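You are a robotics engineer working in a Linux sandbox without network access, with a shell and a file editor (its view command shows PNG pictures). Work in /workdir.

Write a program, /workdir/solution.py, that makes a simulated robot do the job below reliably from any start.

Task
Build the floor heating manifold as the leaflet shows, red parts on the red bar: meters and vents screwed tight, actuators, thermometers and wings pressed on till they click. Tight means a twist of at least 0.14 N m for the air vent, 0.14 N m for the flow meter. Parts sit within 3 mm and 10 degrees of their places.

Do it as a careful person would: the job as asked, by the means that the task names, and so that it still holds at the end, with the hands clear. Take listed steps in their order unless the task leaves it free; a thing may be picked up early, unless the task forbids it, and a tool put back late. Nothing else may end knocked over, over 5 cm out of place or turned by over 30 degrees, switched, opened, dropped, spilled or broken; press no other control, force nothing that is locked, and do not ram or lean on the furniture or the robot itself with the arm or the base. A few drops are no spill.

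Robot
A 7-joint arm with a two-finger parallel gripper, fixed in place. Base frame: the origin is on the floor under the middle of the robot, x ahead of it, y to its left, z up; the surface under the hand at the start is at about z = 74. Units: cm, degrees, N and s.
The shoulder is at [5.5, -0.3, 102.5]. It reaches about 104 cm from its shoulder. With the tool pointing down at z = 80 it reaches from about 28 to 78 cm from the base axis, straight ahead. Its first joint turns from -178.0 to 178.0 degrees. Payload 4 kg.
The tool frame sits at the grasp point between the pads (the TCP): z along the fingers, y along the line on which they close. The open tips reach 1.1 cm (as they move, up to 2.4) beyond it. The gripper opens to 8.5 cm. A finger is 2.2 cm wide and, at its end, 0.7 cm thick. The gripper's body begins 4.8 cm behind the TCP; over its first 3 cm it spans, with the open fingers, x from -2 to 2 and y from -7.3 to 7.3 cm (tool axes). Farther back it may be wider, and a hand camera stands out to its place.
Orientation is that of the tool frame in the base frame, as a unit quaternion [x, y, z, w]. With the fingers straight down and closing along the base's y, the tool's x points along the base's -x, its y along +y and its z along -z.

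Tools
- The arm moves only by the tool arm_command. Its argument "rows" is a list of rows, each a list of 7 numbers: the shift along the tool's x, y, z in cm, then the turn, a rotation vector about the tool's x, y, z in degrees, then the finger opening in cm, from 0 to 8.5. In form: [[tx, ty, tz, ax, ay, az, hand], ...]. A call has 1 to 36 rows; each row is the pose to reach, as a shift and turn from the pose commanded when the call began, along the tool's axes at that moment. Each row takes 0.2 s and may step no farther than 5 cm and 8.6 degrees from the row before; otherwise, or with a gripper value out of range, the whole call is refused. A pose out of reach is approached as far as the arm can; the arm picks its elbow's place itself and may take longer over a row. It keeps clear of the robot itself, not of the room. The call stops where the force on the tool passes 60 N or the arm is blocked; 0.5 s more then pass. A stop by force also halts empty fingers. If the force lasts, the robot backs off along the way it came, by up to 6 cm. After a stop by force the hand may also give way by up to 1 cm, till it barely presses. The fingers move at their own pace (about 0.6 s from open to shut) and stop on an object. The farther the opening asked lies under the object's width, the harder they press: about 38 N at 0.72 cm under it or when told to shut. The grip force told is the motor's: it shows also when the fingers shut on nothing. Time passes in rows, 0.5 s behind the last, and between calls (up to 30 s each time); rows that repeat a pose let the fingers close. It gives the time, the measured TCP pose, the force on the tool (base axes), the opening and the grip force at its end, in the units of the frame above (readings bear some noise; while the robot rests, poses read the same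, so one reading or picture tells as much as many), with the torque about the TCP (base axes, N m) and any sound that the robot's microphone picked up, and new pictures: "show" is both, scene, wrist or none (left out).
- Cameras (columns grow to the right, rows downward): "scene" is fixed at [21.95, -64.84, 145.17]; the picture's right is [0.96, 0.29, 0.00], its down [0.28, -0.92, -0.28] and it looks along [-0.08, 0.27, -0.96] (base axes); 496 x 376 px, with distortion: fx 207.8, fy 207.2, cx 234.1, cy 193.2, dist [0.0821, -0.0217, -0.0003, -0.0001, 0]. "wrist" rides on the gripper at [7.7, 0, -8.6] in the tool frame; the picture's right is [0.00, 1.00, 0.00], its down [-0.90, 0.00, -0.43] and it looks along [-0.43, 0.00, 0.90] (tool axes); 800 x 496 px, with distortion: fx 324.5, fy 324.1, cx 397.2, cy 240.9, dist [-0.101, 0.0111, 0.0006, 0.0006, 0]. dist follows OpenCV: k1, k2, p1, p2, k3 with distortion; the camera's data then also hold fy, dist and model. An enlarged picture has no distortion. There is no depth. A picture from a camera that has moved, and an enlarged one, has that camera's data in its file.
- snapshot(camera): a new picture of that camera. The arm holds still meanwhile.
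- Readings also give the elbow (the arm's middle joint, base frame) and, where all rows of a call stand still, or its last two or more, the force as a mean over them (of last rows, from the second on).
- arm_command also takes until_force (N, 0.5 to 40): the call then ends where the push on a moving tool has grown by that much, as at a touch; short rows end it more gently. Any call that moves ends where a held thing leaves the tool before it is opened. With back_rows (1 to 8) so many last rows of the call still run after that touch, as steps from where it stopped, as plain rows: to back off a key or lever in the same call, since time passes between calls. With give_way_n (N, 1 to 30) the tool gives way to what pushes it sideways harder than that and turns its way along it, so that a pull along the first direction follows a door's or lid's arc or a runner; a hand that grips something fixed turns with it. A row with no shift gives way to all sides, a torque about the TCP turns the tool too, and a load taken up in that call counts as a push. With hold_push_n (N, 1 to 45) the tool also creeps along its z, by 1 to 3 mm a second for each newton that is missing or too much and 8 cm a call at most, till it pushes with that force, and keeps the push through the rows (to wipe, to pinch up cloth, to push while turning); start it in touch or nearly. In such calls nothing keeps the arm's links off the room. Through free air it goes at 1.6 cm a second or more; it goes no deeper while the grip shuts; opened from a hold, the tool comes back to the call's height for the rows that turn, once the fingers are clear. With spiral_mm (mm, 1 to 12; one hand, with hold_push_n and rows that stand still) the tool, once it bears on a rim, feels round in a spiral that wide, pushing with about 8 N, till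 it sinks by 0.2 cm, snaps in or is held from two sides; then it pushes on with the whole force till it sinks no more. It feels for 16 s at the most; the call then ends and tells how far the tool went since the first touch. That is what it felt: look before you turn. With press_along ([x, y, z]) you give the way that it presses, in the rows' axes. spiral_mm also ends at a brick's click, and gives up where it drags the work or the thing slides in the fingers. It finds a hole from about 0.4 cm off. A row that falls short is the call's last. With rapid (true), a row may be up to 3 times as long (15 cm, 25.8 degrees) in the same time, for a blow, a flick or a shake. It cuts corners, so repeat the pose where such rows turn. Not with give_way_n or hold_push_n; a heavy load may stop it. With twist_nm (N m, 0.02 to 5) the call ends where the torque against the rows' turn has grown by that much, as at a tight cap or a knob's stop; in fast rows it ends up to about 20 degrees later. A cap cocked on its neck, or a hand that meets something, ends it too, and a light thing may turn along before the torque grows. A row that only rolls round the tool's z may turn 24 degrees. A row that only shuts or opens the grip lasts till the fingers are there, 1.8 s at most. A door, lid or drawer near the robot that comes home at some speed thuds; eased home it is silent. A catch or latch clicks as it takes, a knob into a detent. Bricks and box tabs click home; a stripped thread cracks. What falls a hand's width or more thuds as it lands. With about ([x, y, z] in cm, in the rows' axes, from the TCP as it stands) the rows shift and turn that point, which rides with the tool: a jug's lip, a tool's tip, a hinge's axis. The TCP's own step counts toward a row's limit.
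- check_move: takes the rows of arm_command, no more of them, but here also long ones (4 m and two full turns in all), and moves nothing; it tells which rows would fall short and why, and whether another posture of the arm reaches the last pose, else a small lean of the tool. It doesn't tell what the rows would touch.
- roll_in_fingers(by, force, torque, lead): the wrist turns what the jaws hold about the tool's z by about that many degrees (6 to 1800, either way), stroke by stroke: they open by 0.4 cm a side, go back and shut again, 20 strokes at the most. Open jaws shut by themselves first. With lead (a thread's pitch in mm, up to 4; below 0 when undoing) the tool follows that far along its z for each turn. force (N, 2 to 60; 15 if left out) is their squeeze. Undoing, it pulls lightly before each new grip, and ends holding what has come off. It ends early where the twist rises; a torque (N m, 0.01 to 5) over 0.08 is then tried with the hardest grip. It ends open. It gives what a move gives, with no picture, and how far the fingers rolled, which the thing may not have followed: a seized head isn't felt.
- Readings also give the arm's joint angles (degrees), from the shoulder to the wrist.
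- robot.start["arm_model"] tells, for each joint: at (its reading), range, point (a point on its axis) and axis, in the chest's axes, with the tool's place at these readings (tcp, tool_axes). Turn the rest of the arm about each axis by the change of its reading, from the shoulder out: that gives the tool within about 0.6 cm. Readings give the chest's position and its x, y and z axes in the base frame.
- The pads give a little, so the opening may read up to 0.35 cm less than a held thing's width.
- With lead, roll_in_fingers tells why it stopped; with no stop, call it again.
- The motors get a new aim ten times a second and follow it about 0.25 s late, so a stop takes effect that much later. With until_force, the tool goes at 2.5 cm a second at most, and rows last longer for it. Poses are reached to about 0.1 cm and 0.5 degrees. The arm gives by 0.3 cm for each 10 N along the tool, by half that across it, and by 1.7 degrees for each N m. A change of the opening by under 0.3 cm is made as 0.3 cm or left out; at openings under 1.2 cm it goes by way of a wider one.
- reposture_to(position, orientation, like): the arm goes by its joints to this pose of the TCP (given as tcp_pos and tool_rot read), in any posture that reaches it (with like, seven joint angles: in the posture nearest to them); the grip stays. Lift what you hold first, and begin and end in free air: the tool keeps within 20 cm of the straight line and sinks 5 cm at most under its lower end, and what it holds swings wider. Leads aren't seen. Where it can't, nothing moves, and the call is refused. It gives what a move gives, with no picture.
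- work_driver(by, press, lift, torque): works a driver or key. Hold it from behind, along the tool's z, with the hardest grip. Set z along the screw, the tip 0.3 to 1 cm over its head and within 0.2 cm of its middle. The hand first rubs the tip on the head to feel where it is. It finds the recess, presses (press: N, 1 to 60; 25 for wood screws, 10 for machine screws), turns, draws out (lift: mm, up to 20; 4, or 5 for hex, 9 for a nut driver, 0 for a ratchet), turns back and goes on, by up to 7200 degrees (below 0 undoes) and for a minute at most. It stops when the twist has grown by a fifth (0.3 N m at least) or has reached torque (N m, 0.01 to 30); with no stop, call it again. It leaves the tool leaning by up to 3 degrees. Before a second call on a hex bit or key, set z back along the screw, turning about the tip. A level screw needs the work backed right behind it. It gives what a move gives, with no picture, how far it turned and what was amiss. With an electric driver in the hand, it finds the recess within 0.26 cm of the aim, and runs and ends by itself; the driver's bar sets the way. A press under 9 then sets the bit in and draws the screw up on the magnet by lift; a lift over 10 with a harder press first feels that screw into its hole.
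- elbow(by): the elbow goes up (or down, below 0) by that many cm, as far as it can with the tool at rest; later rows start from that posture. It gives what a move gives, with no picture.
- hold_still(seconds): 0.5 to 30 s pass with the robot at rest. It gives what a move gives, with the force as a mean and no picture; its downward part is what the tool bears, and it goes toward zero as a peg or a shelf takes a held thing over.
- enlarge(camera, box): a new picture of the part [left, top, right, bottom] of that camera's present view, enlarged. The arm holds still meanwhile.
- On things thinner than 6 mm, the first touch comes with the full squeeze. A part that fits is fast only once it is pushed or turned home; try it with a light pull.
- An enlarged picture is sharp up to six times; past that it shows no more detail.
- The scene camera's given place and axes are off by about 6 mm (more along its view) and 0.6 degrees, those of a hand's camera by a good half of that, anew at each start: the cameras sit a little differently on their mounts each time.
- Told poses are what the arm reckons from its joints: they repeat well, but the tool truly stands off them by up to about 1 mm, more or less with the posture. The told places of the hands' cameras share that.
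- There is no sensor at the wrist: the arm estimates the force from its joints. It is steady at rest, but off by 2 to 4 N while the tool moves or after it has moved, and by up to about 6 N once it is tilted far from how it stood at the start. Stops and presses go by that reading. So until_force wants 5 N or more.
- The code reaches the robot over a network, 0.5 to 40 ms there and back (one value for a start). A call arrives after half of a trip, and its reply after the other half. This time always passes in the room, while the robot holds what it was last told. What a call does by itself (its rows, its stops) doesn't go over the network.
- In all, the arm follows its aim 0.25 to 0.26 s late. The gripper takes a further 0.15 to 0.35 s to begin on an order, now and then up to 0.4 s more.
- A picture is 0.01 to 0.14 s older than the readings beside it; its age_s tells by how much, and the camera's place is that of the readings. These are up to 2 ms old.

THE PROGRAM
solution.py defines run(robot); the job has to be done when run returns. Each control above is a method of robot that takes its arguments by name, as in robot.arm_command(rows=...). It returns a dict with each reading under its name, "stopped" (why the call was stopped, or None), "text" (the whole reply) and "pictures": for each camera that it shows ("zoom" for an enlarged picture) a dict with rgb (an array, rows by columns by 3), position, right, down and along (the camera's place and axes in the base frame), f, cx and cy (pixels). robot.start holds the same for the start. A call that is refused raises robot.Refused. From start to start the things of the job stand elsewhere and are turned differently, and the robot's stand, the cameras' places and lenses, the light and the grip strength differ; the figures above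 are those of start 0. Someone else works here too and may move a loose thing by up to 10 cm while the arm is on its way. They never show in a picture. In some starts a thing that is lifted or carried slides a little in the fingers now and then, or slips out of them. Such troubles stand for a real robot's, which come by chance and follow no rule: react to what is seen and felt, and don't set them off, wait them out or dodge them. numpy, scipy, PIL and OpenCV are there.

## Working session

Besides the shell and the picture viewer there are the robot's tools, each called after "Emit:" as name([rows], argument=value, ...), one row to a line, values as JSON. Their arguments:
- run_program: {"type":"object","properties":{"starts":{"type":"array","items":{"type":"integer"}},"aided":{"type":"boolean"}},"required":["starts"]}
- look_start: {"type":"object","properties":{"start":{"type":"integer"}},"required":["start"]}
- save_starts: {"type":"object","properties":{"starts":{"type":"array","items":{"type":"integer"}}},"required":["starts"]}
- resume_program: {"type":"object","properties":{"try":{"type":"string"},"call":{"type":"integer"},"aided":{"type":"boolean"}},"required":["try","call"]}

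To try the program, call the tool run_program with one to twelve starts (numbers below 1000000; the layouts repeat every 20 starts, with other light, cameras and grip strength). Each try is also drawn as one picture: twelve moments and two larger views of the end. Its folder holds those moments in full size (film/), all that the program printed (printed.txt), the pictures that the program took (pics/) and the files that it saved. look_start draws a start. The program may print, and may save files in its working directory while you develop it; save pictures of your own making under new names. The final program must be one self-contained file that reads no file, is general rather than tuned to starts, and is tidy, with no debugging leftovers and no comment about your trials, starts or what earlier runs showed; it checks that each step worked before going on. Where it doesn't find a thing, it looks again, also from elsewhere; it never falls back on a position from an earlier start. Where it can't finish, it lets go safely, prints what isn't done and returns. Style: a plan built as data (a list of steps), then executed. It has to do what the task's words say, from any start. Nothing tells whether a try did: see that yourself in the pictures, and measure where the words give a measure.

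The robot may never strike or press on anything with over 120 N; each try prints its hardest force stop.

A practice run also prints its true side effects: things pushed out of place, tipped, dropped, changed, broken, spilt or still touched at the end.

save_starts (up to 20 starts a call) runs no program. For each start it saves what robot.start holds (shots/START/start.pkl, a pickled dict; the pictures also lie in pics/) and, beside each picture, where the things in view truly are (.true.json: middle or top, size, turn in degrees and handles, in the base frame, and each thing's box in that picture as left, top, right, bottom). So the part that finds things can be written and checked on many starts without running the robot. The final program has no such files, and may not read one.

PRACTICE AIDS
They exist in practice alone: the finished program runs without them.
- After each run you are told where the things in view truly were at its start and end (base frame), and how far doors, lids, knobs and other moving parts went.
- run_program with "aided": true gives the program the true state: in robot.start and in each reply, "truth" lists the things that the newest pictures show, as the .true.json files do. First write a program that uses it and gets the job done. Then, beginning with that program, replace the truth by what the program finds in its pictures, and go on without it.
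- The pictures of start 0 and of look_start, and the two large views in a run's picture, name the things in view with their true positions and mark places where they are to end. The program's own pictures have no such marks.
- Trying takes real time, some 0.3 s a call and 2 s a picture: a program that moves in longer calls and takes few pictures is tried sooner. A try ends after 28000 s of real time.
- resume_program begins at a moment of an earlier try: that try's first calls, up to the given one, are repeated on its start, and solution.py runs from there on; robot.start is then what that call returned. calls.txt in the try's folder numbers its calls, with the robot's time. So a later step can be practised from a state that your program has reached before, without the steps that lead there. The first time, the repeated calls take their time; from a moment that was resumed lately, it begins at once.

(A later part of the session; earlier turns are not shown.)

```bash
cd /workdir; cat dev/src/35_search.py dev/src/40_kin.py
```

```text
def disc(radius):
    return cv2.getStructuringElement(cv2.MORPH_ELLIPSE, (2 * radius + 1, 2 * radius + 1))


def ground_grid(centre, half, step, height):
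    ticks = np.arange(-half, half + step / 2, step)
    x, y = np.meshgrid(centre[0] + ticks, centre[1] + ticks, indexing="ij")
    return np.stack([x, y, np.full_like(x, height)], -1)


def ground_map(views, images, grid):
    """The mean of what the views' images show at the grid's points; zeros count as unseen."""
    total, count = np.zeros((2, *grid.shape[:2]))
    for view, image in zip(views, images):
        pixels = view.project(grid)
        value = view.read(image.astype(np.float32), pixels) * view.within(pixels)
        total, count = total + value, count + (value != 0)
    return total / np.maximum(count, 1), count


def coloured_places(views, votes, colour, grid, least=-40):
    """The grid's points at which the views show this colour."""
    mean, count = ground_map(views, [ballot[colour] for ballot in votes], grid)
    return grid[(mean > least) & (count > 0)]


def scan(views, votes, shape, attitudes, places, step, keep, apart):
    """The best-supported poses among all attitudes at all places, unlike each other."""
    if not len(places):
        return []
    scores = np.zeros((len(attitudes), len(places)))
    tiles = np.unique((places - places.min(0)) // 35, axis=0, return_inverse=True)[1].ravel()
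    for tile in (tiles == index for index in range(tiles.max() + 1)):
        for row, attitude in zip(scores, attitudes):
            got, most = support(views, votes, shape, shift(places[tile]) @ attitude, step)
            row[tile] = got + 0.25 * most
    centres = places + np.array([apply(attitude, shape.centre) for attitude in attitudes])[:, None]
    bodies = []
    while len(bodies) < keep and scores.max() > 0:
        a, p = np.unravel_index(scores.argmax(), scores.shape)
        bodies.append(Body(shape, shift(places[p]) @ attitudes[a]))
        alike = np.array([np.abs(other - attitudes[a])[:3, :3].max() < 0.75 for other in attitudes])
        scores[alike[:, None] & (np.linalg.norm(centres - centres[a, p], axis=-1) < apart)] = 0
    return bodies


def rate_upright(views, votes, body, others, step):
    """Fits a guess at a thing that stands on the table; returns its merit and matched share."""
    settle(views, votes, body, [1.2 * step, 1.2 * step, 0, 0, 0, 4], step / 2)
    share = fit(views, [body], others, LEVEL, (step, step / 2), step=step)
    got, most = support(views, votes, body.shape, body.pose, step / 2)
    return share * (got[0] + 0.25 * most[0]), share, body


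def best_rated(ratings, least):
    _, share, body = max(ratings, key=lambda rating: rating[0], default=(0, 0, None))
    return body if share > least else None


def find_manifold(views, table):
    """Finds the bare manifold in one of the views, going out from its blue band."""
    band, ratings = np.array([-7.7, BAR, 6.8]), []
    attitudes = [turn(UP, yaw) @ shift(-band) for yaw in range(0, 360, 6)]
    for view in views:
        grid = ground_grid(view.origin, 45, 0.7, table + band[2])
        places = coloured_places([view], [view.votes], BLUE, grid, 0)
        ratings += [rate_upright([view], [view.votes], guess, [], 0.6)
                    for guess in scan([view], [view.votes], MANIFOLD, attitudes, places, 0.8, 2, 3)]
    return best_rated(ratings, 0.45)


def find_leaflet(views, manifold):
    """Finds the leaflet's stand, somewhere beyond the manifold."""
    votes = votes_without(views, [manifold])
    for ballot in votes:
        paper = cv2.morphologyEx(ballot[WHITE].astype(np.int16), cv2.MORPH_CLOSE, np.ones((21, 21)))
        ballot[WHITE] = np.where(ballot[WHITE] != 0, paper, 0)
    places = ground_grid(manifold.centre, 48, 3, manifold.pose[2, 3]).reshape(-1, 3)
    places = places[np.hypot(*places[:, :2].T) > np.hypot(*manifold.centre[:2]) + 8]
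    attitudes = [turn(UP, heading(manifold.centre) + yaw) for yaw in range(-70, 71, 10)]
    return best_rated([rate_upright(views, votes, guess, [manifold], 2)
                       for guess in scan(views, votes, LEAFLET, attitudes, places, 3, 8, 8)], 0.4)


def find_rag(views, others, table):
    """Points on the table that an orange cloth covers in every view."""
    images = []
    for view in views:
        u, v, _ = view.balanced()
        orange = (u > 0.3) & (v > 0.05) & (v < u + 0.1)
        images.append(np.where(view.covered([*others, view.fingers]), 0, np.where(orange, 1, -1)))
    grid = ground_grid((25, 0), 100, 1, table + 3)
    cloth = cv2.morphologyEx((ground_map(views, images, grid)[0] > 0.3).astype(np.uint8),
                             cv2.MORPH_OPEN, np.ones((3, 3)))
    return grid[cv2.dilate(cloth, np.ones((3, 3))) > 0]


def edge_map(views, others, grid):
    """The edges on a level plane, as complex numbers with twice the angle of their normals."""
    total, count = np.zeros(grid.shape[:2], complex), np.zeros(grid.shape[:2])
    for view in views:
        pixels = view.project(grid)
        hidden = view.read(view.covered([*others, view.fingers], 0.6).astype(np.uint8), pixels)
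        seen = view.within(pixels, 4) & (hidden == 0)
        image = np.log(view.read(cv2.GaussianBlur(view.rgb, (0, 0), 0.6), pixels).astype(np.float32) + 30)
        slope = (cv2.Sobel(image, -1, 0, 1) + 1j * cv2.Sobel(image, -1, 1, 0)) / 8
        edge = (slope ** 2).mean(-1)
        size = np.sqrt(np.abs(edge)) + 1e-6
        total += seen * edge / size / (size + 0.03)
        count += seen
    return total / np.maximum(count, 1)


def tray_lines(colour):
    """Points (as complex numbers) and normals of a tray's rim and of its holders' tops."""
    rim, holders = [], []
    for inset in (0, RIM_WIDTH):
        x, y = TRAY_HALF - inset
        corners = np.array([x + 1j * y, 1j * y - x, -x - 1j * y, x - 1j * y])
        rim += [(a + t * (b - a), 1j * (b - a) / abs(b - a))
                for a, b in zip(corners, np.roll(corners, 1)) for t in np.linspace(0.03, 0.97, 25)]
    for x, y in HOLDERS[colour]:
        holders += [(x + 1j * y + radius * out, out) for radius in (0.87, 1.5)
                    for out in np.exp(2j * np.pi * np.arange(16) / 16)]
    return np.array(rim).T, np.array(holders).T


def find_tray(views, colour, others, centre, half, table):
    """Finds a tray by its rim and its holders; returns it with the strength of the match."""
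    step = 0.2
    grid = ground_grid(centre, half + 20, step, table + TRAY_RIM)
    edges, corner = edge_map(views, others, grid), complex(*grid[0, 0, :2])
    blurred = gaussian_filter(edges, 2).astype(np.complex64)
    rim, holders = tray_lines(colour)

    def strength(image, lines, tries):
        spin = np.exp(1j * np.radians(tries[:, 2:]))
        at = (tries[:, :1] + 1j * tries[:, 1:2] + spin * lines[0] - corner) / step
        i, j = (np.clip(np.rint(part), 0, len(image) - 1).astype(int) for part in (at.real, at.imag))
        return (image[i, j] / (spin * lines[1]) ** 2).real.mean(1)

    guesses, coarse = [], blurred[::3, ::3]
    for yaw in range(0, 180, 3):
        spin, kernel = np.exp(1j * np.radians(yaw)), np.zeros((65, 65), np.complex64)
        at = spin * rim[0] / (3 * step) + 32.5 * (1 + 1j)
        np.add.at(kernel, (at.real.astype(int), at.imag.astype(int)), (spin * rim[1]) ** 2)
        score = sum(cv2.filter2D(part(coarse).copy(), -1, part(kernel).copy(),
                                 borderType=cv2.BORDER_CONSTANT) for part in (np.real, np.imag))
        peaks = np.argwhere((score == cv2.dilate(score, np.ones((15, 15)))) & (score > 0.6 * score.max()))
        guesses += [(score[i, j], *grid[3 * i, 3 * j, :2], yaw) for i, j in peaks]
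    rated, draws = [], np.random.default_rng(0).normal(size=(8, 60, 3))
    for _, x, y, yaw in sorted(guesses, reverse=True)[:10]:
        for guess in ([x, y, yaw + quarter] for quarter in (0, 180)):
            for draw, spread in zip(draws, np.geomspace(0.4, 0.05, len(draws))):
                tries = guess + draw * spread * [1, 1, 4]
                score = strength(edges, rim, tries) + strength(edges, holders, tries)
                guess = tries[np.argsort(-score)[:6]].mean(0)
            rated.append((strength(edges, rim, guess[None])[0] * strength(edges, holders, guess[None])[0],
                          *guess))
    score, x, y, yaw = max(rated, default=(0, 0, 0, 0))
    return Body(TRAY[colour], shift([x, y, table]) @ turn(UP, yaw)), np.sqrt(max(score, 0))


def rest_ups(kind, near=EY):
    """For each way of resting, the part's upward direction; a round part is rolled toward `near`."""
    azimuths = [heading(near)] if kind.round else (80, 100, -80, -100)
    return [np.sin(np.radians(tilt)) * level(azimuth) + np.cos(np.radians(tilt)) * UP
            for tilt in kind.rests for azimuth in (azimuths if tilt % 180 else [0])]


def foot(body):
    return apply(body.pose, body.shape.hull)[:, 2].min()


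def rested(part, up, floor):
    """The part, turned about its middle till `up` points upward, and set on a floor."""
    now = part.pose[:3, :3] @ up
    axis = unit(np.cross(now, UP) + 1e-9 * EX)
    pose = shift(part.centre) @ turn(axis, angle_between(now, UP)) @ shift(-part.centre) @ part.pose
    return Part(part.shape, raised(pose, floor - foot(Body(part.shape, pose))), part.kind)


def let_down(part, others, table):
    """The part, moved up or down till it lies on the table or on the low things under it."""
    points = apply(part.pose, part.shape.skin[::9])
    starts = (points + 0.25 * unit((part.centre - points) * [1, 1, 0])) * [1, 1, 0] + (table + 3) * UP
    things = [thing for thing in others if not isinstance(thing, Part)]
    depths = np.minimum(cast(things, starts, np.tile(-UP, (len(starts), 1)))[0], 3)
    return Part(part.shape, raised(part.pose, (table + 3 - depths - points[:, 2]).max()), part.kind)


def resting_attitudes(kind):
    """The ways in which a part may rest, each with its middle over the origin."""
    centred = Part(kind.shape, shift(-kind.shape.centre), kind)
    return [turn(UP, yaw) @ rested(centred, up, 0).pose for up in rest_ups(kind) if up[1] >= 0
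            for yaw in (range(0, 360, 24) if abs(up[2]) < 0.99 else range(0, 1 if kind.round else 180, 26))]


def guess_parts(views, votes, kind, count, grid, table, least):
    """Likely poses of a kind of part around the patches of its colour, with their votes."""
    patches = [cv2.dilate((ballot[kind.colour] > least).astype(np.uint8), np.ones((9, 9))) + 1
               for ballot in votes]
    mask = np.any([ground_map(views, patches, grid + height * UP)[0] > 1.3
                   for height in np.arange(1, kind.length + 0.5, 1.5)], 0)
    places = grid[cv2.dilate(mask.astype(np.uint8), disc(2)) > 0]
    parts = [Part(kind.shape, body.pose, kind) for body in
             scan(views, votes, kind.shape, resting_attitudes(kind), places, 0.45, 4 * count + 8, 2)]
    return [(settle(views, votes, part, [0.45, 0.45, 0.35, 9, 9, 10], 0.3, table)[0], part) for part in parts]


def find_parts(views, wanted, others, centre, half, table):
    """Finds loose parts near a place; `wanted` tells how many of each kind there can be."""
    votes, found, wanted = votes_without(views, others), [], dict(wanted)
    grid = ground_grid(centre, half, 0.8, table + 0.4)
    for least in (40, 20):
        guesses = [guess for kind, count in wanted.items() if count > 0
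                   for guess in guess_parts(views, votes, kind, count, grid, table, least)]
        while guesses := sorted((guess for guess in guesses if guess[0] > 0 < wanted[guess[1].kind]),
                                key=lambda guess: guess[0]):
            score, best = guesses.pop()
            rivals = [part for votes_for, part in guesses[::-1]
                      if votes_for > 0.8 * score and np.linalg.norm(part.centre - best.centre) < 1.5]
            part = best_rated([rate_part(views, votes, guess, [*others, *found], table)
                               for guess in [best, *rivals[:2]]], 0.45)
            if part is not None:
                found.append(part)
                wanted[part.kind] -= 1
                for view, ballot in zip(views, votes):
                    covered = view.covered([part], 0.05)
                    ballot[:, covered] = np.minimum(ballot[:, covered], -10)
                guesses = [(support(views, votes, guess.shape, guess.pose, 0.3)[0][0], guess)
                           for _, guess in guesses]
    return found


def rate_part(views, votes, guess, others, table):
    """Fits a guess at a loose part, freely and as resting flat; returns merit, share and part."""
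    def rate(part, spread, bonus):
        share = fit(views, [part], others, spread, (0.3, 0.15))
        got, most = (value[0] for value in support(views, votes, part.shape, part.pose, 0.15))
        return bonus * share * (got + 0.3 * most), share if got > 0.1 * most else 0, part

    part = Part(guess.shape, guess.pose, guess.kind)
    settle(views, votes, part, [0.15, 0.15, 0.2, 4, 4, 4], 0.15, table)
    ratings = [rate(part, 0.5 * FREE, 1)]
    if part.kind is LOCKING_RING and part.tilt > 90:
        part.pose = part.pose @ shift(part.kind.length * UP) @ FLIP
    for up in rest_ups(part.kind, part.pose[2, :3]):
        if up[2] == 1 or angle_between(up, part.pose[2, :3]) < 45:
            flat = let_down(rested(part, up, table), others, table)
            ratings.append(rate(flat, [0.5, 0.5, 0.03, 0.1, 0.1, 8], 1.08))
    return max(ratings, key=lambda rating: rating[0])


# ---------------------------------------------------------------------------------------------
# Arm kinematics
# ---------------------------------------------------------------------------------------------

class Kinematics:
    """The arm's model, solved with the elbow straight up (third joint at zero)."""

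    def __init__(self, start):
        model = start["arm_model"]
        chest = make_pose(np.array(start["chest axes"]).T, start["chest position"])
        self.zero = np.array(model["at"])
        self.limits = np.array(model["range"])
        self.points = apply(chest, model["point"])
        self.axes = unit(np.array(model["axis"]) @ chest[:3, :3].T)
        axes = Rotation.from_matrix(np.array(model["tool_axes"]).T).as_matrix()
        self.tool = chest @ make_pose(axes, model["tcp"])
        tool, points, _ = self.forward(np.zeros(7))
        self.shoulder = np.r_[points[0, 0, :2], points[0, 1, 2]]
        self.upper, self.fore, self.hand = np.diff([*points[0, [1, 3, 5], 2], tool[0, 2, 3]])

    def forward(self, joints):
        """Tool poses, and the points and axes of the joints."""
        joints = np.atleast_2d(joints)
        pose = np.tile(np.eye(4), (len(joints), 1, 1))
        points, axes = np.zeros((2, len(joints), 7, 3))
        for j, (point, axis) in enumerate(zip(self.points, self.axes)):
            points[:, j] = pose[:, :3, :3] @ point + pose[:, :3, 3]
            axes[:, j] = pose[:, :3, :3] @ axis
            link = turn(axis, joints[:, j] - self.zero[j])
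            link[:, :3, 3] = point - link[:, :3, :3] @ point
            pose = pose @ link
        return pose @ self.tool, points, axes

    def polish(self, poses, joints, rounds=8):
        """Joint angles near these that reach the poses, and their margins to the limits."""
        joints = np.array(np.atleast_2d(joints), float)
        free = [0, 1, 3, 4, 5, 6]
        for _ in range(rounds):
            tool, points, axes = self.forward(joints)
            miss = np.hstack([(poses[..., :3, 3] - tool[:, :3, 3]) / 30,
                              np.cross(tool[:, :3, :3], poses[..., :3, :3], axis=-2).sum(-1) / 2])
            arms = np.cross(axes, tool[:, None, :3, 3] - points) / 30
            jac = np.concatenate([arms, axes], 2)[:, free]
            step = np.linalg.solve(jac @ jac.transpose(0, 2, 1) + 3e-4 * np.eye(6),
                                   jac @ miss[..., None])[..., 0]
            joints[:, free] += np.degrees(np.clip(step, -0.5, 0.5))
        margin = np.minimum(joints - self.limits[:, 0], self.limits[:, 1] - joints)
        margin[:, 3] = np.minimum(margin[:, 3], joints[:, 3] - 12)
        return joints, np.where(np.abs(miss).max(1) < 4e-3, margin.min(1), -99.0)

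    def solve(self, poses):
        """Both wrist postures for each pose: joints (n, 2, 7) and margins (n, 2)."""
        poses = poses.reshape(-1, 4, 4)
        wrist = poses[:, :3, 3] - self.hand * poses[:, :3, 2] - self.shoulder
        out, span = np.hypot(wrist[:, 0], wrist[:, 1]), np.linalg.norm(wrist, axis=1)
        bend = np.arccos(np.clip((span ** 2 - self.upper ** 2 - self.fore ** 2)
                                 / (2 * self.upper * self.fore), -0.99, 0.99))
        joints = np.zeros((len(poses), 7))
        joints[:, 0] = heading(wrist)
        joints[:, 1] = np.degrees(np.arctan2(out, wrist[:, 2]) - np.arctan2(
            self.fore * np.sin(bend), self.upper + self.fore * np.cos(bend)))
        joints[:, 3] = np.degrees(bend)
        _, _, axes = self.forward(joints)
        along, across = -axes[:, 4], axes[:, 5]
        ahead = np.cross(across, along)
        z = poses[:, :3, 2]
        joints[:, 4] = -np.degrees(np.arctan2((z * across).sum(1), (z * ahead).sum(1)))
        joints[:, 5] = angle_between(z, along)
        tool = self.forward(joints)[0]
        joints[:, 6] = -heading((poses[:, None, :3, 0] @ tool[:, :3, :3])[:, 0])
        flipped = joints * [1, 1, 1, 1, 1, -1, 1] + [0, 0, 0, 0, 180, 0, 180]
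        both = wrap(np.stack([joints, flipped], 1)).reshape(-1, 7)
        both, margin = self.polish(np.repeat(poses, 2, 0), both)
        return both.reshape(-1, 2, 7), margin.reshape(-1, 2)

    def headroom(self, joints, relief):
        """How far the wrist and the forearm are above the things under them."""
        points = self.forward(joints)[1]
        arm = points[:, 5:6] + np.linspace(0, 1, 5)[:, None] * (points[:, 3:4] - points[:, 5:6])
        return (arm[..., 2] - relief.top(arm, 7.0)).min(1) - 7

    def postures(self, poses, relief, rise=0.0, sweep=0.0):
        """Both postures for each pose, with their costs; infinite for those that cannot be used.

        The tool must also be able to rise from there, and to roll by `sweep` either way.
        """
        joints, margins = self.solve(poses)
        joints, margins = joints.reshape(-1, 7), margins.ravel()
        if rise:
            higher, room = self.polish(np.repeat(raised(poses, rise), 2, 0), joints)
            margins = np.minimum(margins, room) - 99 * (np.abs(higher - joints).max(1) > 35)
        margins = np.minimum(margins, self.limits[6, 1] - np.abs(joints[:, 6]) - sweep)
        usable = (margins > 4) & (self.headroom(joints, relief) > 0.5)
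        costs = 3 * ramp(margins, 20, 4) + 3 * ramp(np.abs(joints[:, 5]), 25, 5) + (joints[:, 6] / 160) ** 2
        return joints.reshape(-1, 2, 7), np.where(usable, costs, np.inf).reshape(-1, 2)
```

```bash
cd /workdir; cat dev/src/45_relief.py
```

```text
# ---------------------------------------------------------------------------------------------
# Free space and grasps. The hand always comes and leaves straight from above.
# ---------------------------------------------------------------------------------------------

class Relief:
    """The heights of the things on a floor, as seen from above."""
    STEP = 0.125

    def __init__(self, points, floor):
        self.corner = points[:, :2].min(0) - 10
        cells = ((points[:, :2] - self.corner) / self.STEP).astype(int)
        self.heights = np.full((cells.max(0) + 84) // 4 * 4, floor, np.float32)
        np.maximum.at(self.heights, tuple(cells.T), points[:, 2].astype(np.float32))
        self.widened = {}

    def top(self, points, margin):
        """The highest thing within the margin of each point's plumb line."""
        pool = 1 if margin < 1 else 4
        if margin not in self.widened:
            pooled = self.heights.reshape(len(self.heights) // pool, pool, -1, pool).max((1, 3))
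            self.widened[margin] = cv2.dilate(pooled, disc(round(margin / self.STEP / pool)))
        heights = self.widened[margin]
        i, j = (np.clip((points[..., k] - self.corner[k]) / (self.STEP * pool), 0, size - 1).astype(np.int32)
                for k, size in enumerate(heights.shape))
        return heights[i, j]

    def headroom(self, poses, points, margin):
        """For each pose: how far these points of the hand could still sink."""
        room = np.zeros(len(poses))
        for start in range(0, len(poses), 200):
            placed = apply(poses[start:start + 200], points)
            room[start:start + 200] = (placed[..., 2] - self.top(placed, margin)).min(1)
        return room

    def grade(self, poses, width, opening):
        """How freely the hand fits at each pose: from 0 (not at all) to 3."""
        grades, alive = np.zeros(len(poses), int), np.arange(len(poses))
        pads, links, body = hand_points(opening)
        closing = shift((tip_reach(width) - tip_reach(opening)) * UP)
        for margins in CLEARANCES:
            for points, (beside, below) in zip((apply(closing, pads), links, body), margins):
                alive = alive[self.headroom(poses[alive], points, beside) > below]
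            grades[alive] += 1
        return grades


SPARES = ((1.6, 0.0), (0.8, 0.3))
CLEARANCES = (((0.125, 0.04), (0.25, 0.2), (1.0, 0.6)),
              ((0.25, 0.18), (0.5, 0.5), (1.5, 1.0)),
              ((0.5, 0.25), (1.0, 1.0), (2.5, 2.0)))


@lru_cache(maxsize=64)
def hand_points(opening):
    """Points on the pads, on the links and on the body of the hand, in the tool frame."""
    return [np.vstack([piece.skin(step) for piece in pieces])
            for pieces, step in zip((*finger_pieces(opening), HAND_BODY), (0.45, 1.0, 1.8))]


def surface(bodies):
    return np.vstack([apply(body.pose, body.shape.skin) for body in bodies])


@dataclass(eq=False)
class Grasp:
    """The tool's pose in a part's frame, the part's width there, and the opening to come with."""
    pose: np.ndarray
    width: float
    opening: float
    cost: float


def pad_hold(poses, width, contacts):
    """How well the pads cover the points of contact, for tool poses in the part's frame."""
    x, _, z = np.moveaxis(apply(inverse(poses), contacts), -1, 0)
    inset = np.minimum(1.1 - np.abs(x), tip_reach(width) - z)
    return np.minimum(inset.max(1), 0.6) + 0.3 * np.clip(inset / 0.3, 0, 1).mean(1)


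def make_grasps(frames, width, contacts, depths, offsets):
    """Grasps about frames whose origin lies between the pads, with their costs."""
    slides = shift([[offset, 0, depth - tip_reach(width)] for depth in depths for offset in offsets])
    poses = (frames.reshape(-1, 1, 4, 4) @ slides).reshape(-1, 4, 4)
    return [Grasp(pose, width, min(width + spare, 8.5), 8 * (0.9 - hold) + extra)
            for pose, hold in zip(poses, pad_hold(poses, width, contacts)) if hold > 0.2
            for spare, extra in SPARES]


def top_grasps(kind):
    """Grasps along the part's axis, by which it can be mounted."""
    grip = kind.grip
    azimuths = np.arange(0, 360, 10 if kind.round else 180)
    contacts = np.linspace(grip.low, grip.high, 9)[:, None] * UP
    rises = [rise for rise in (0, 0.3, 0.55) if kind.tip + rise < grip.high - 0.25]
    return make_grasps(turn(UP, azimuths) @ shift(kind.tip * UP) @ FLIP, grip.width, contacts,
                       [-rise for rise in rises], [0])


def side_grasps(part, pitches):
    """Grasps across the part's axis, with the hand pitched against that axis by these angles."""
    grip = part.kind.side_grip or part.kind.grip
    azimuths = heading(part.pose[2, :3]) + np.array([0, 180, 12, -12, 192, 168])
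    if grip.azimuth is not None:
        fitting = [a for a in azimuths if abs(wrap(a - grip.azimuth, 180)) < 14]
        azimuths = np.array(fitting or [grip.azimuth, grip.azimuth + 180])
    elif part.tilt < 20:
        azimuths = np.arange(0, 360, 30)
    middle, span = (grip.low + grip.high) / 2, grip.high - grip.low
    anchors = middle + span * np.array([0, 0.25, -0.25] if span > 1 else [0])
    frames = (turn(UP, azimuths)[:, None, None] @ shift(anchors[:, None] * UP)[:, None]
              @ turn(EY, pitches) @ FLIP).reshape(-1, 4, 4)
    frames = frames[angle_between((part.pose @ frames)[:, :3, 2], -UP) < 68]
    contacts = np.linspace(grip.low, grip.high, 9)[:, None] * UP
    return make_grasps(frames, grip.width, contacts, (0.3, 0.6), (0, 0.5, -0.5))


def pinches(part):
    """Grasps from above on any two facing sides of a part, however it lies."""
    cell, grasps = 0.15, []
    points, outward = apply(part.pose, part.shape.skin) - part.centre, heading(part.centre)
    for lean, yaw in product((0, 12, 24), range(0, 180, 12)):
        frame = hand_down(outward + 180, -lean) @ turn(UP, yaw)
        x, y, z = (points @ frame[:3, :3]).T
        corner = np.array([x.min() - 0.6, z.min() - 0.6])
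        cells = ((np.c_[x, z] - corner) / cell).astype(int)
        sides = np.full((2, *cells.max(0) + 5), -9.0)
        for side, sign in zip(sides, (1, -1)):
            np.maximum.at(side, tuple(cells.T), sign * y)
        swept = np.maximum.accumulate(sides, 2)
        faces = maximum_filter(swept, (1, 15, 1))
        facing = np.maximum.accumulate(maximum_filter(sides[0], 5) + sides[1], 1)
        facing = np.minimum(maximum_filter(facing, (11, 1)), maximum_filter(swept, (1, 11, 1)).sum(0))
        width = faces.sum(0)
        slack = [np.clip(width - np.roll(facing, by, 1), 0, 0.4) for by in (2, 4)]
        firm = (slack[0] < 0.1) & (width > 0.4) & (width < 7.4)
        for i, k in np.argwhere(firm & (np.cumsum(firm, 1) <= 5)):
            if i % 3 == 0:
                across, depth = corner + cell * np.array([i + 0.5, k + 1])
                middle, size = (faces[0, i, k] - faces[1, i, k]) / 2, round(width[i, k] * 5) / 5
                pose = (inverse(part.pose) @ shift(part.centre) @ frame
                        @ shift([across, middle, depth - tip_reach(size)]))
                cost = 20 * slack[0][i, k] + 6 * slack[1][i, k] + 0.6 * abs(across)
                grasps += [Grasp(pose @ half, size, min(size + spare, 8.5), cost + extra)
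                           for half in turn(UP, [0, 180]) for spare, extra in SPARES]
    return grasps


def stance(kind, near, tilt):
    """A part's pose over the origin at this tilt, rolled so that `near` is on top."""
    up = np.sin(np.radians(tilt)) * level(heading(near)) + np.cos(np.radians(tilt)) * UP
    return rested(Part(kind.shape, shift(-kind.shape.centre), kind), up, 0).pose


def grade_grasps(relief, poses, grasps):
    """The relief's grades for grasps, each at its own pose."""
    grades = np.zeros(len(grasps), int)
    sizes = np.array([(grasp.width, grasp.opening) for grasp in grasps]).reshape(-1, 2)
    for size in np.unique(sizes, axis=0):
        some = (sizes == size).all(1)
        grades[some] = relief.grade(poses[some], *size)
    return grades


@dataclass(eq=False)
class Move:
    """A grasp, and the pose in which it is to leave the part."""
    part: Part
    grasp: Grasp
    goal: np.ndarray
    cost: float


class Planner:
    """Finds moves for one part among all that stands around it."""
    GRADE_COSTS = np.array([np.inf, 4.0, 1.5, 0.0])

    def __init__(self, kinematics, room, part):
        self.kinematics, self.room, self.part = kinematics, room, part
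        self.without, self.around = room.relief(without=part), room.relief()

    @staticmethod
    def lean_costs(poses):
        return 10 * np.abs(poses[:, 2, 1]) + (angle_between(poses[:, :3, 2], -UP) / 45) ** 2

    def tool_costs(self, relief, poses, grasps, sweep=0):
        """What it costs to have the hand at these poses; infinite where it cannot be."""
        grades = grade_grasps(relief, poses, grasps)
        for roll in np.linspace(-sweep, sweep, 6) if sweep else ():
            grades = np.minimum(grades, grade_grasps(relief, poses @ turn(UP, roll), grasps))
        costs = self.GRADE_COSTS[grades] + [grasp.cost for grasp in grasps]
        costs += self.lean_costs(poses)
        order, reach = np.argsort(costs)[:np.isfinite(costs).sum()], np.full(len(poses), np.inf)
        for batch in (order[start:start + 200] for start in range(0, len(order), 200)):
            reach[batch] = self.kinematics.postures(poses[batch], relief, HOVER, sweep)[1].min(1)
            if np.isfinite(reach).sum() > 100:
                break
        return costs + reach

    def picks(self, part, relief, grasps):
        """The grasps that are free at this part, cheapest first, with their full costs."""
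        if not grasps:
            return []
        costs = self.tool_costs(relief, part.pose @ np.array([grasp.pose for grasp in grasps]), grasps)
        return [replace(grasps[i], cost=costs[i]) for i in np.argsort(costs) if np.isfinite(costs[i])]

    def mount(self, step):
        """The best move from standing upright to the step's seat, or None."""
        part, seat = self.part, step.seat(self.room.manifold)
        picks = self.picks(part, self.around, top_grasps(part.kind))
        yaws = step.turns or range(0, 360, 15)
        if not step.turns:
            picks = first_of_each(picks, lambda grasp: round(grasp.pose[2, 3], 2))
        moves = [Move(part, grasp, seat @ turn(UP, yaw), 0) for grasp in picks for yaw in yaws]
        return self.cheapest(moves, self.without, STROKE / 2 if step.fixing == "screw" else 0)

    def cheapest(self, moves, relief, sweep=0):
        """Rates where these moves end; returns the best, or None."""
        if not moves:
            return None
        grasps = [replace(move.grasp, opening=move.grasp.width + RELEASE) for move in moves]
        poses = np.array([move.goal @ move.grasp.pose for move in moves])
        costs = self.tool_costs(relief, poses, grasps, sweep) + [move.cost for move in moves]
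        return replace(moves[costs.argmin()], cost=costs.min()) if np.isfinite(costs.min()) else None

    def turning_grasps(self, part, tilt):
        """Side grasps with which the part could be brought to this tilt on a bare floor."""
        change = part.tilt - tilt
        pitches = tilt + (np.arange(30, 71, 5) if change > 70 else np.arange(0, 51, 10))
        grasps = side_grasps(part, np.unique(np.r_[pitches, -pitches]))
        bare = Relief(part.shape.skin if not tilt else np.zeros((1, 3)), 0)
        poses = np.array([(stance(part.kind, -grasp.pose[:3, 2], tilt) if tilt else np.eye(4)) @ grasp.pose
                          for grasp in grasps]).reshape(-1, 4, 4)
        costs = 0.5 * self.GRADE_COSTS[grade_grasps(bare, poses, grasps)] + self.lean_costs(poses)
        return [replace(grasp, cost=grasp.cost + cost) for grasp, cost in zip(grasps, costs) if cost < np.inf]

    @cached_property
    def spots(self):
        return self.room.free_spots(self.without, self.part)

    def set_downs(self, grasp, attitude):
        """Moves that leave the part in this attitude, turned any way, where there is room for it."""
        moves = [Move(self.part, grasp, shift(spot) @ turn(UP, yaw) @ attitude, cost)
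                 for spot, cost in self.spots for yaw in range(0, 360, 20)]
        goals = np.array([move.goal for move in moves]).reshape(-1, 4, 4)
        room = self.without.headroom(goals, self.part.shape.skin[::9], 0.5)
        return [move for move, above in zip(moves, room) if above > -0.1]

    def turn_up(self):
        """The best move that sets the part upright (on its side, if upside down), or None."""
        kind, tilt = self.part.kind, 90 if self.part.tilt > 135 else 0
        picks = self.picks(self.part, self.around, self.turning_grasps(self.part, tilt))
        return self.cheapest([move for grasp in first_of_each(picks, lambda g: round(g.pose[2, 0], 2))[:4]
                              for move in self.set_downs(grasp, stance(kind, -grasp.pose[:3, 2], tilt))],
                             self.without)

    def lay_aside(self):
        """The best move that lays the part, as it lies, where it can be turned up from, or None."""
        part, kind = self.part, self.part.kind
        up = min(rest_ups(kind, part.pose[2, :3]), key=lambda up: angle_between(up, part.pose[2, :3]))
        lying = rested(Part(kind.shape, shift(-part.centre) @ part.pose, kind), up, 0)
        as_it_is = raised(shift(-part.centre) @ part.pose, part.centre[2] - foot(part))
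        later = top_grasps(kind) if lying.tilt < 1 else self.turning_grasps(lying, 90 * (lying.tilt > 135))
        poses = lying.pose @ np.array([grasp.pose for grasp in later]).reshape(-1, 4, 4)
        costs = (self.GRADE_COSTS[grade_grasps(Relief(surface([lying]), 0), poses, later)]
                 + [grasp.cost for grasp in later] + self.lean_costs(poses))
        later = first_of_each([later[i] for i in np.argsort(costs) if costs[i] < np.inf],
                              lambda grasp: round(grasp.pose[2, 0], 2))[:3]
        picks = self.picks(part, self.around, pinches(part))
        for grasp in first_of_each(picks, lambda grasp: grasp.width)[:3] if later else ():
            moves = self.set_downs(grasp, as_it_is)
            landed = np.array([move.goal for move in moves]).reshape(-1, 4, 4) @ inverse(as_it_is) @ lying.pose
            then = np.min([self.tool_costs(self.without, landed @ next_grasp.pose, [next_grasp] * len(moves))
                           for next_grasp in later], 0)
            moves = [replace(move, cost=move.cost + cost) for move, cost in zip(moves, then)]
            if move := self.cheapest(moves, self.without):
                return move
        return None

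    def next_move(self, step):
        """The move that brings the part nearest to its seat, or None."""
        if self.part.tilt < 8 and (move := self.mount(step)):
            return move
        turning = self.turn_up()
        aside = None if turning and turning.cost < 10 else self.lay_aside()
        moves = [replace(move, cost=move.cost + extra) for move, extra in ((turning, 20), (aside, 23)) if move]
        return min(moves, key=lambda move: move.cost, default=None)


HOVER, RELEASE, STROKE = 6.0, 1.0, 100


def first_of_each(items, key):
    firsts = {}
    for item in items:
        firsts.setdefault(key(item), item)
    return list(firsts.values())


class Room:
    """What is known about the things on the table."""

    def __init__(self, table):
        self.table, self.manifold, self.leaflet = table, None, None
        self.trays, self.loose, self.mounted, self.rag = {}, [], [], np.zeros((0, 3))

    def solids(self, without=None):
        """The things whose shapes and poses are known."""
        things = [self.manifold, self.leaflet, *self.trays.values(), *self.mounted, *self.loose]
        return [thing for thing in things if thing is not None and thing is not without]

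    def move_manifold(self, pose):
        motion = pose @ inverse(self.manifold.pose)
        for body in (self.manifold, *self.mounted):
            body.pose = motion @ body.pose

    def relief(self, without=None):
        """Everything that the hand has to keep clear of, the robot's own column included."""
        column = ground_grid((0, 0), 13, 0.5, 110).reshape(-1, 3)
        rag = (self.rag[:, None] + ground_grid((0, 0), 0.4, 0.2, 2).reshape(-1, 3)).reshape(-1, 3)
        return Relief(np.vstack([column[np.hypot(*column[:, :2].T) < 13], rag,
                                 *[surface([thing]) for thing in self.solids(without)]]), self.table)

    def free_spots(self, relief, part):
        """A few bare spots within easy reach, best in a tray and near the part, with their costs."""
        corners = np.vstack([apply(thing.pose, thing.shape.hull)[:, :2] for thing in
                             (self.manifold, self.leaflet, *self.trays.values())]).astype(np.float32)
        known = cv2.convexHull(corners)
        spots = ground_grid((0, 0), 70, 0.7, 0).reshape(-1, 3)
        spots = spots[np.abs(np.linalg.norm(spots, axis=1) - 54) < 15]
        spots[:, 2] = relief.top(spots, 0.125)
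        in_tray = np.abs(spots[:, 2] - self.table - TRAY_FLOOR) < 0.1
        free = ((in_tray | (spots[:, 2] < self.table + 0.1)) & (relief.top(spots, 2.0) < spots[:, 2] + 0.1)
                & (relief.top(spots, 4.0) < spots[:, 2] + 1.0))
        free[free] = [cv2.pointPolygonTest(known, tuple(spot[:2]), True) > 3 for spot in spots[free]]
        spots, in_tray = spots[free], in_tray[free]
        costs = 0.05 * np.linalg.norm(spots - part.centre, axis=1) + 3 * ~in_tray + sum(
            0.6 * (relief.top(spots, margin) > spots[:, 2] + height)
            for margin, height in ((2.5, 0.1), (3.0, 0.1), (4.0, 0.1), (7.0, 1.0)))
        chosen = []
        while len(chosen) < 8 and len(spots):
            chosen.append((spots[costs.argmin()], costs.min()))
            apart = np.linalg.norm(spots - chosen[-1][0], axis=1) > 5
            spots, costs = spots[apart], costs[apart]
        return chosen
```

```bash
cd /workdir; cat dev/src/50_arm.py
```

```text
# ---------------------------------------------------------------------------------------------
# The arm
# ---------------------------------------------------------------------------------------------

def between(start, end, pace):
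    """Poses along a straight move, no farther apart than the pace (cm) and 8 degrees."""
    motion = untwist(inverse(start) @ end)
    count = int(max(np.linalg.norm(motion[:3]) / pace, np.linalg.norm(motion[3:]) / 8)) + 1
    return list(start @ twist(np.arange(1, count + 1)[:, None] / count * motion))


class Arm:
    """The robot's moves and its hand camera. `load` is the held part, posed in the tool frame."""
    DETOURS = ((0, 0), (3, 0), (7, 0), (3, 10), (13, 0), (7, 20), (20, 0), (13, 32))

    def __init__(self, robot, room):
        self.robot, self.room, self.reply = robot, room, robot.start
        self.kinematics, self.camera = Kinematics(robot.start), robot.start["pictures"]["wrist"]
        self.lens, self.eye = inverse(self.tool) @ camera_pose(self.camera), Eye(np.eye(4))
        self.opening, self.load, self.clicked = self.gap, None, False

    @property
    def tool(self):
        return make_pose(Rotation.from_quat(self.reply["tool_rot"]).as_matrix(), self.reply["tcp_pos"])

    @property
    def gap(self):
        return float(np.clip(round(self.reply["finger_gap"], 1), 0, 8.5))

    def call(self, control, **arguments):
        """Runs a control; returns why it was stopped, or None."""
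        try:
            self.reply = getattr(self.robot, control)(**arguments)
        except self.robot.Refused as refusal:
            raise Trouble(f"{control} was refused: {refusal}") from refusal
        self.clicked |= any(line.startswith("heard") and ("snap" in line or "click" in line)
                            for line in self.reply["text"].splitlines())
        return self.reply["stopped"]

    def follow(self, poses, **options):
        for start in range(0, len(poses), 36):
            here = inverse(self.tool)
            rows = [[*untwist(here @ pose).tolist(), self.opening] for pose in poses[start:start + 36]]
            if stopped := self.call("arm_command", rows=rows, **options):
                return stopped
        return None

    def move(self, goal, pace=4.0):
        """A straight move through free air."""
        for _ in range(3):
            miss = untwist(inverse(self.tool) @ goal)
            if np.linalg.norm(miss[:3]) < 0.07 and np.linalg.norm(miss[3:]) < 0.5:
                return
            if stopped := self.follow(between(self.tool, goal, pace)):
                raise Trouble(f"a move was stopped: {stopped}")

    def rise(self, height):
        self.follow(between(self.tool, raised(self.tool, height), 2.5))

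    def lower(self, goal, careful, force=6.0):
        """Comes down till it touches, slowly in the last stretch; returns the height left."""
        near = raised(goal, min(careful, self.tool[2, 3] - goal[2, 3]))
        poses = between(self.tool, near, 4.0) + between(near, goal, max(0.12, careful / 20))
        self.follow(poses, until_force=force)
        return self.tool[2, 3] - goal[2, 3]

    def push(self, force, **options):
        self.follow([self.tool] * 10, hold_push_n=force, **options)

    def ease_off(self):
        """Takes back a push, without leaving the thing that is pushed."""
        if (force := self.reply["ft_force"][2]) > 4:
            self.rise(0.035 * force)

    def set_fingers(self, opening):
        self.opening = float(np.clip(opening, 0, 8.5))
        self.follow([self.tool])

    def outer_points(self):
        points = hand_points(self.gap)
        return np.vstack(points + ([apply(self.load.pose, self.load.shape.hull)] if self.load else []))

    def headroom(self, poses, relief, margin):
        """How far hand and load are above what is known, and above anything lying about."""
        points = self.outer_points()
        lowest = (poses[:, 2, :3] @ points.T).min(1) + poses[:, 2, 3]
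        return np.minimum(relief.headroom(poses, points, margin), lowest - self.room.table - 4.5)

    def travel(self, poses, costs=0.0, sweep=0.0):
        """Goes by the joints, above everything, to the handiest of these poses."""
        poses, relief = poses.reshape(-1, 4, 4), self.room.relief()
        joints, penalties = self.kinematics.postures(poses, relief, sweep=sweep)
        costs = penalties + np.reshape(costs, (-1, 1)) + np.abs(joints - self.reply["joint angles"]).max(2) / 70
        for index in np.argsort(costs, None)[:min(np.isfinite(costs).sum(), 4)]:
            pose, posture = poses[index // 2], joints[index // 2, index % 2]
            if any(self.swing(pose, posture, relief, *detour) for detour in self.DETOURS):
                return self.move(pose)
        raise Trouble("the arm finds no way")

    def swing(self, pose, posture, relief, lift, bow):
        """Rises and swings to above the pose if that way is free; `bow` raises its middle."""
        ends = np.array([self.tool, pose])
        heights = ends[:, 2, 3] + 2.2 - self.headroom(ends, relief, 2.5)
        ends[:, 2, 3] = np.maximum(heights + lift, ends[:, 2, 3])
        joints, margins = self.kinematics.polish(ends, [self.reply["joint angles"], posture], 12)
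        share = np.linspace(0, 1, 49)[:, None]
        path = joints[0] + share * (joints[1] - joints[0]) - bow * np.sin(np.pi * share) * np.eye(7)[1]
        tools = self.kinematics.forward(path)[0]
        if min(margins.min(), self.headroom(tools, relief, 2.0).min() - 1.2,
               self.kinematics.headroom(path, relief).min()) < 0:
            return False
        tools[-1] = ends[1]
        places = tools[:, :3, 3]
        bulge = np.linalg.norm(np.cross(places - places[0], unit(places[-1] - places[0])), axis=1).max()
        legs = 3 if bow or bulge > 24 else 2 if bulge > 10 else 1
        if ends[0, 2, 3] > self.tool[2, 3] + 0.3:
            self.rise(ends[0, 2, 3] - self.tool[2, 3])
        for index in range(48 // legs, 49, 48 // legs):
            try:
                stopped = self.call("reposture_to", position=places[index].tolist(), like=path[index].tolist(),
                                    orientation=Rotation.from_matrix(tools[index, :3, :3]).as_quat().tolist())
            except Trouble:
                return False
            if stopped:
                raise Trouble(f"a swing was stopped: {stopped}")
        return True

    def photo(self, box):
        picture = self.robot.enlarge(camera="wrist", box=[int(edge) for edge in box])["pictures"]["zoom"]
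        return View(picture, self.eye, Body(finger_shape(self.gap), self.tool))

    def close_up(self, point, radius):
        """A picture that shows this much around a point."""
        seen = apply(inverse(self.tool @ self.lens), point)
        flat, focal = seen[:2] / max(seen[2], 1), self.camera["f"]
        size = np.array(self.camera["rgb"].shape[1::-1])
        middle = [self.camera["cx"], self.camera["cy"]] + focal * flat / (1 - self.camera["dist"][0] * flat @ flat)
        half = size * np.clip(focal * radius / max(seen[2], 1) / size[1], 0.09, 0.5)
        middle = np.clip(middle, half, size - half)
        return self.photo([*(middle - half), *(middle + half)])

    def look(self, point, distance, elevation, azimuth):
        """A picture of a point from about this side of it, or None if the arm cannot get there."""
        tries = np.array(list(product((0, 20, -20, 40, -40), (0, 12), range(0, 360, 30))))
        aims = (shift(point) @ turn(UP, azimuth + tries[:, 0]) @ turn(EY, np.maximum(90 - elevation - tries[:, 1], 0))
                @ shift(distance * UP) @ FLIP @ turn(UP, tries[:, 2]) @ turn(EX, -16.5))
        poses = aims @ inverse(self.lens)
        free = self.headroom(poses, self.room.relief(), 2.5) > 2.2
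        try:
            self.travel(poses[free], (np.abs(tries[:, :2]) @ [0.05, 0.12])[free])
        except Trouble:
            return None
        return self.photo([165, 0, 635, 290])
```

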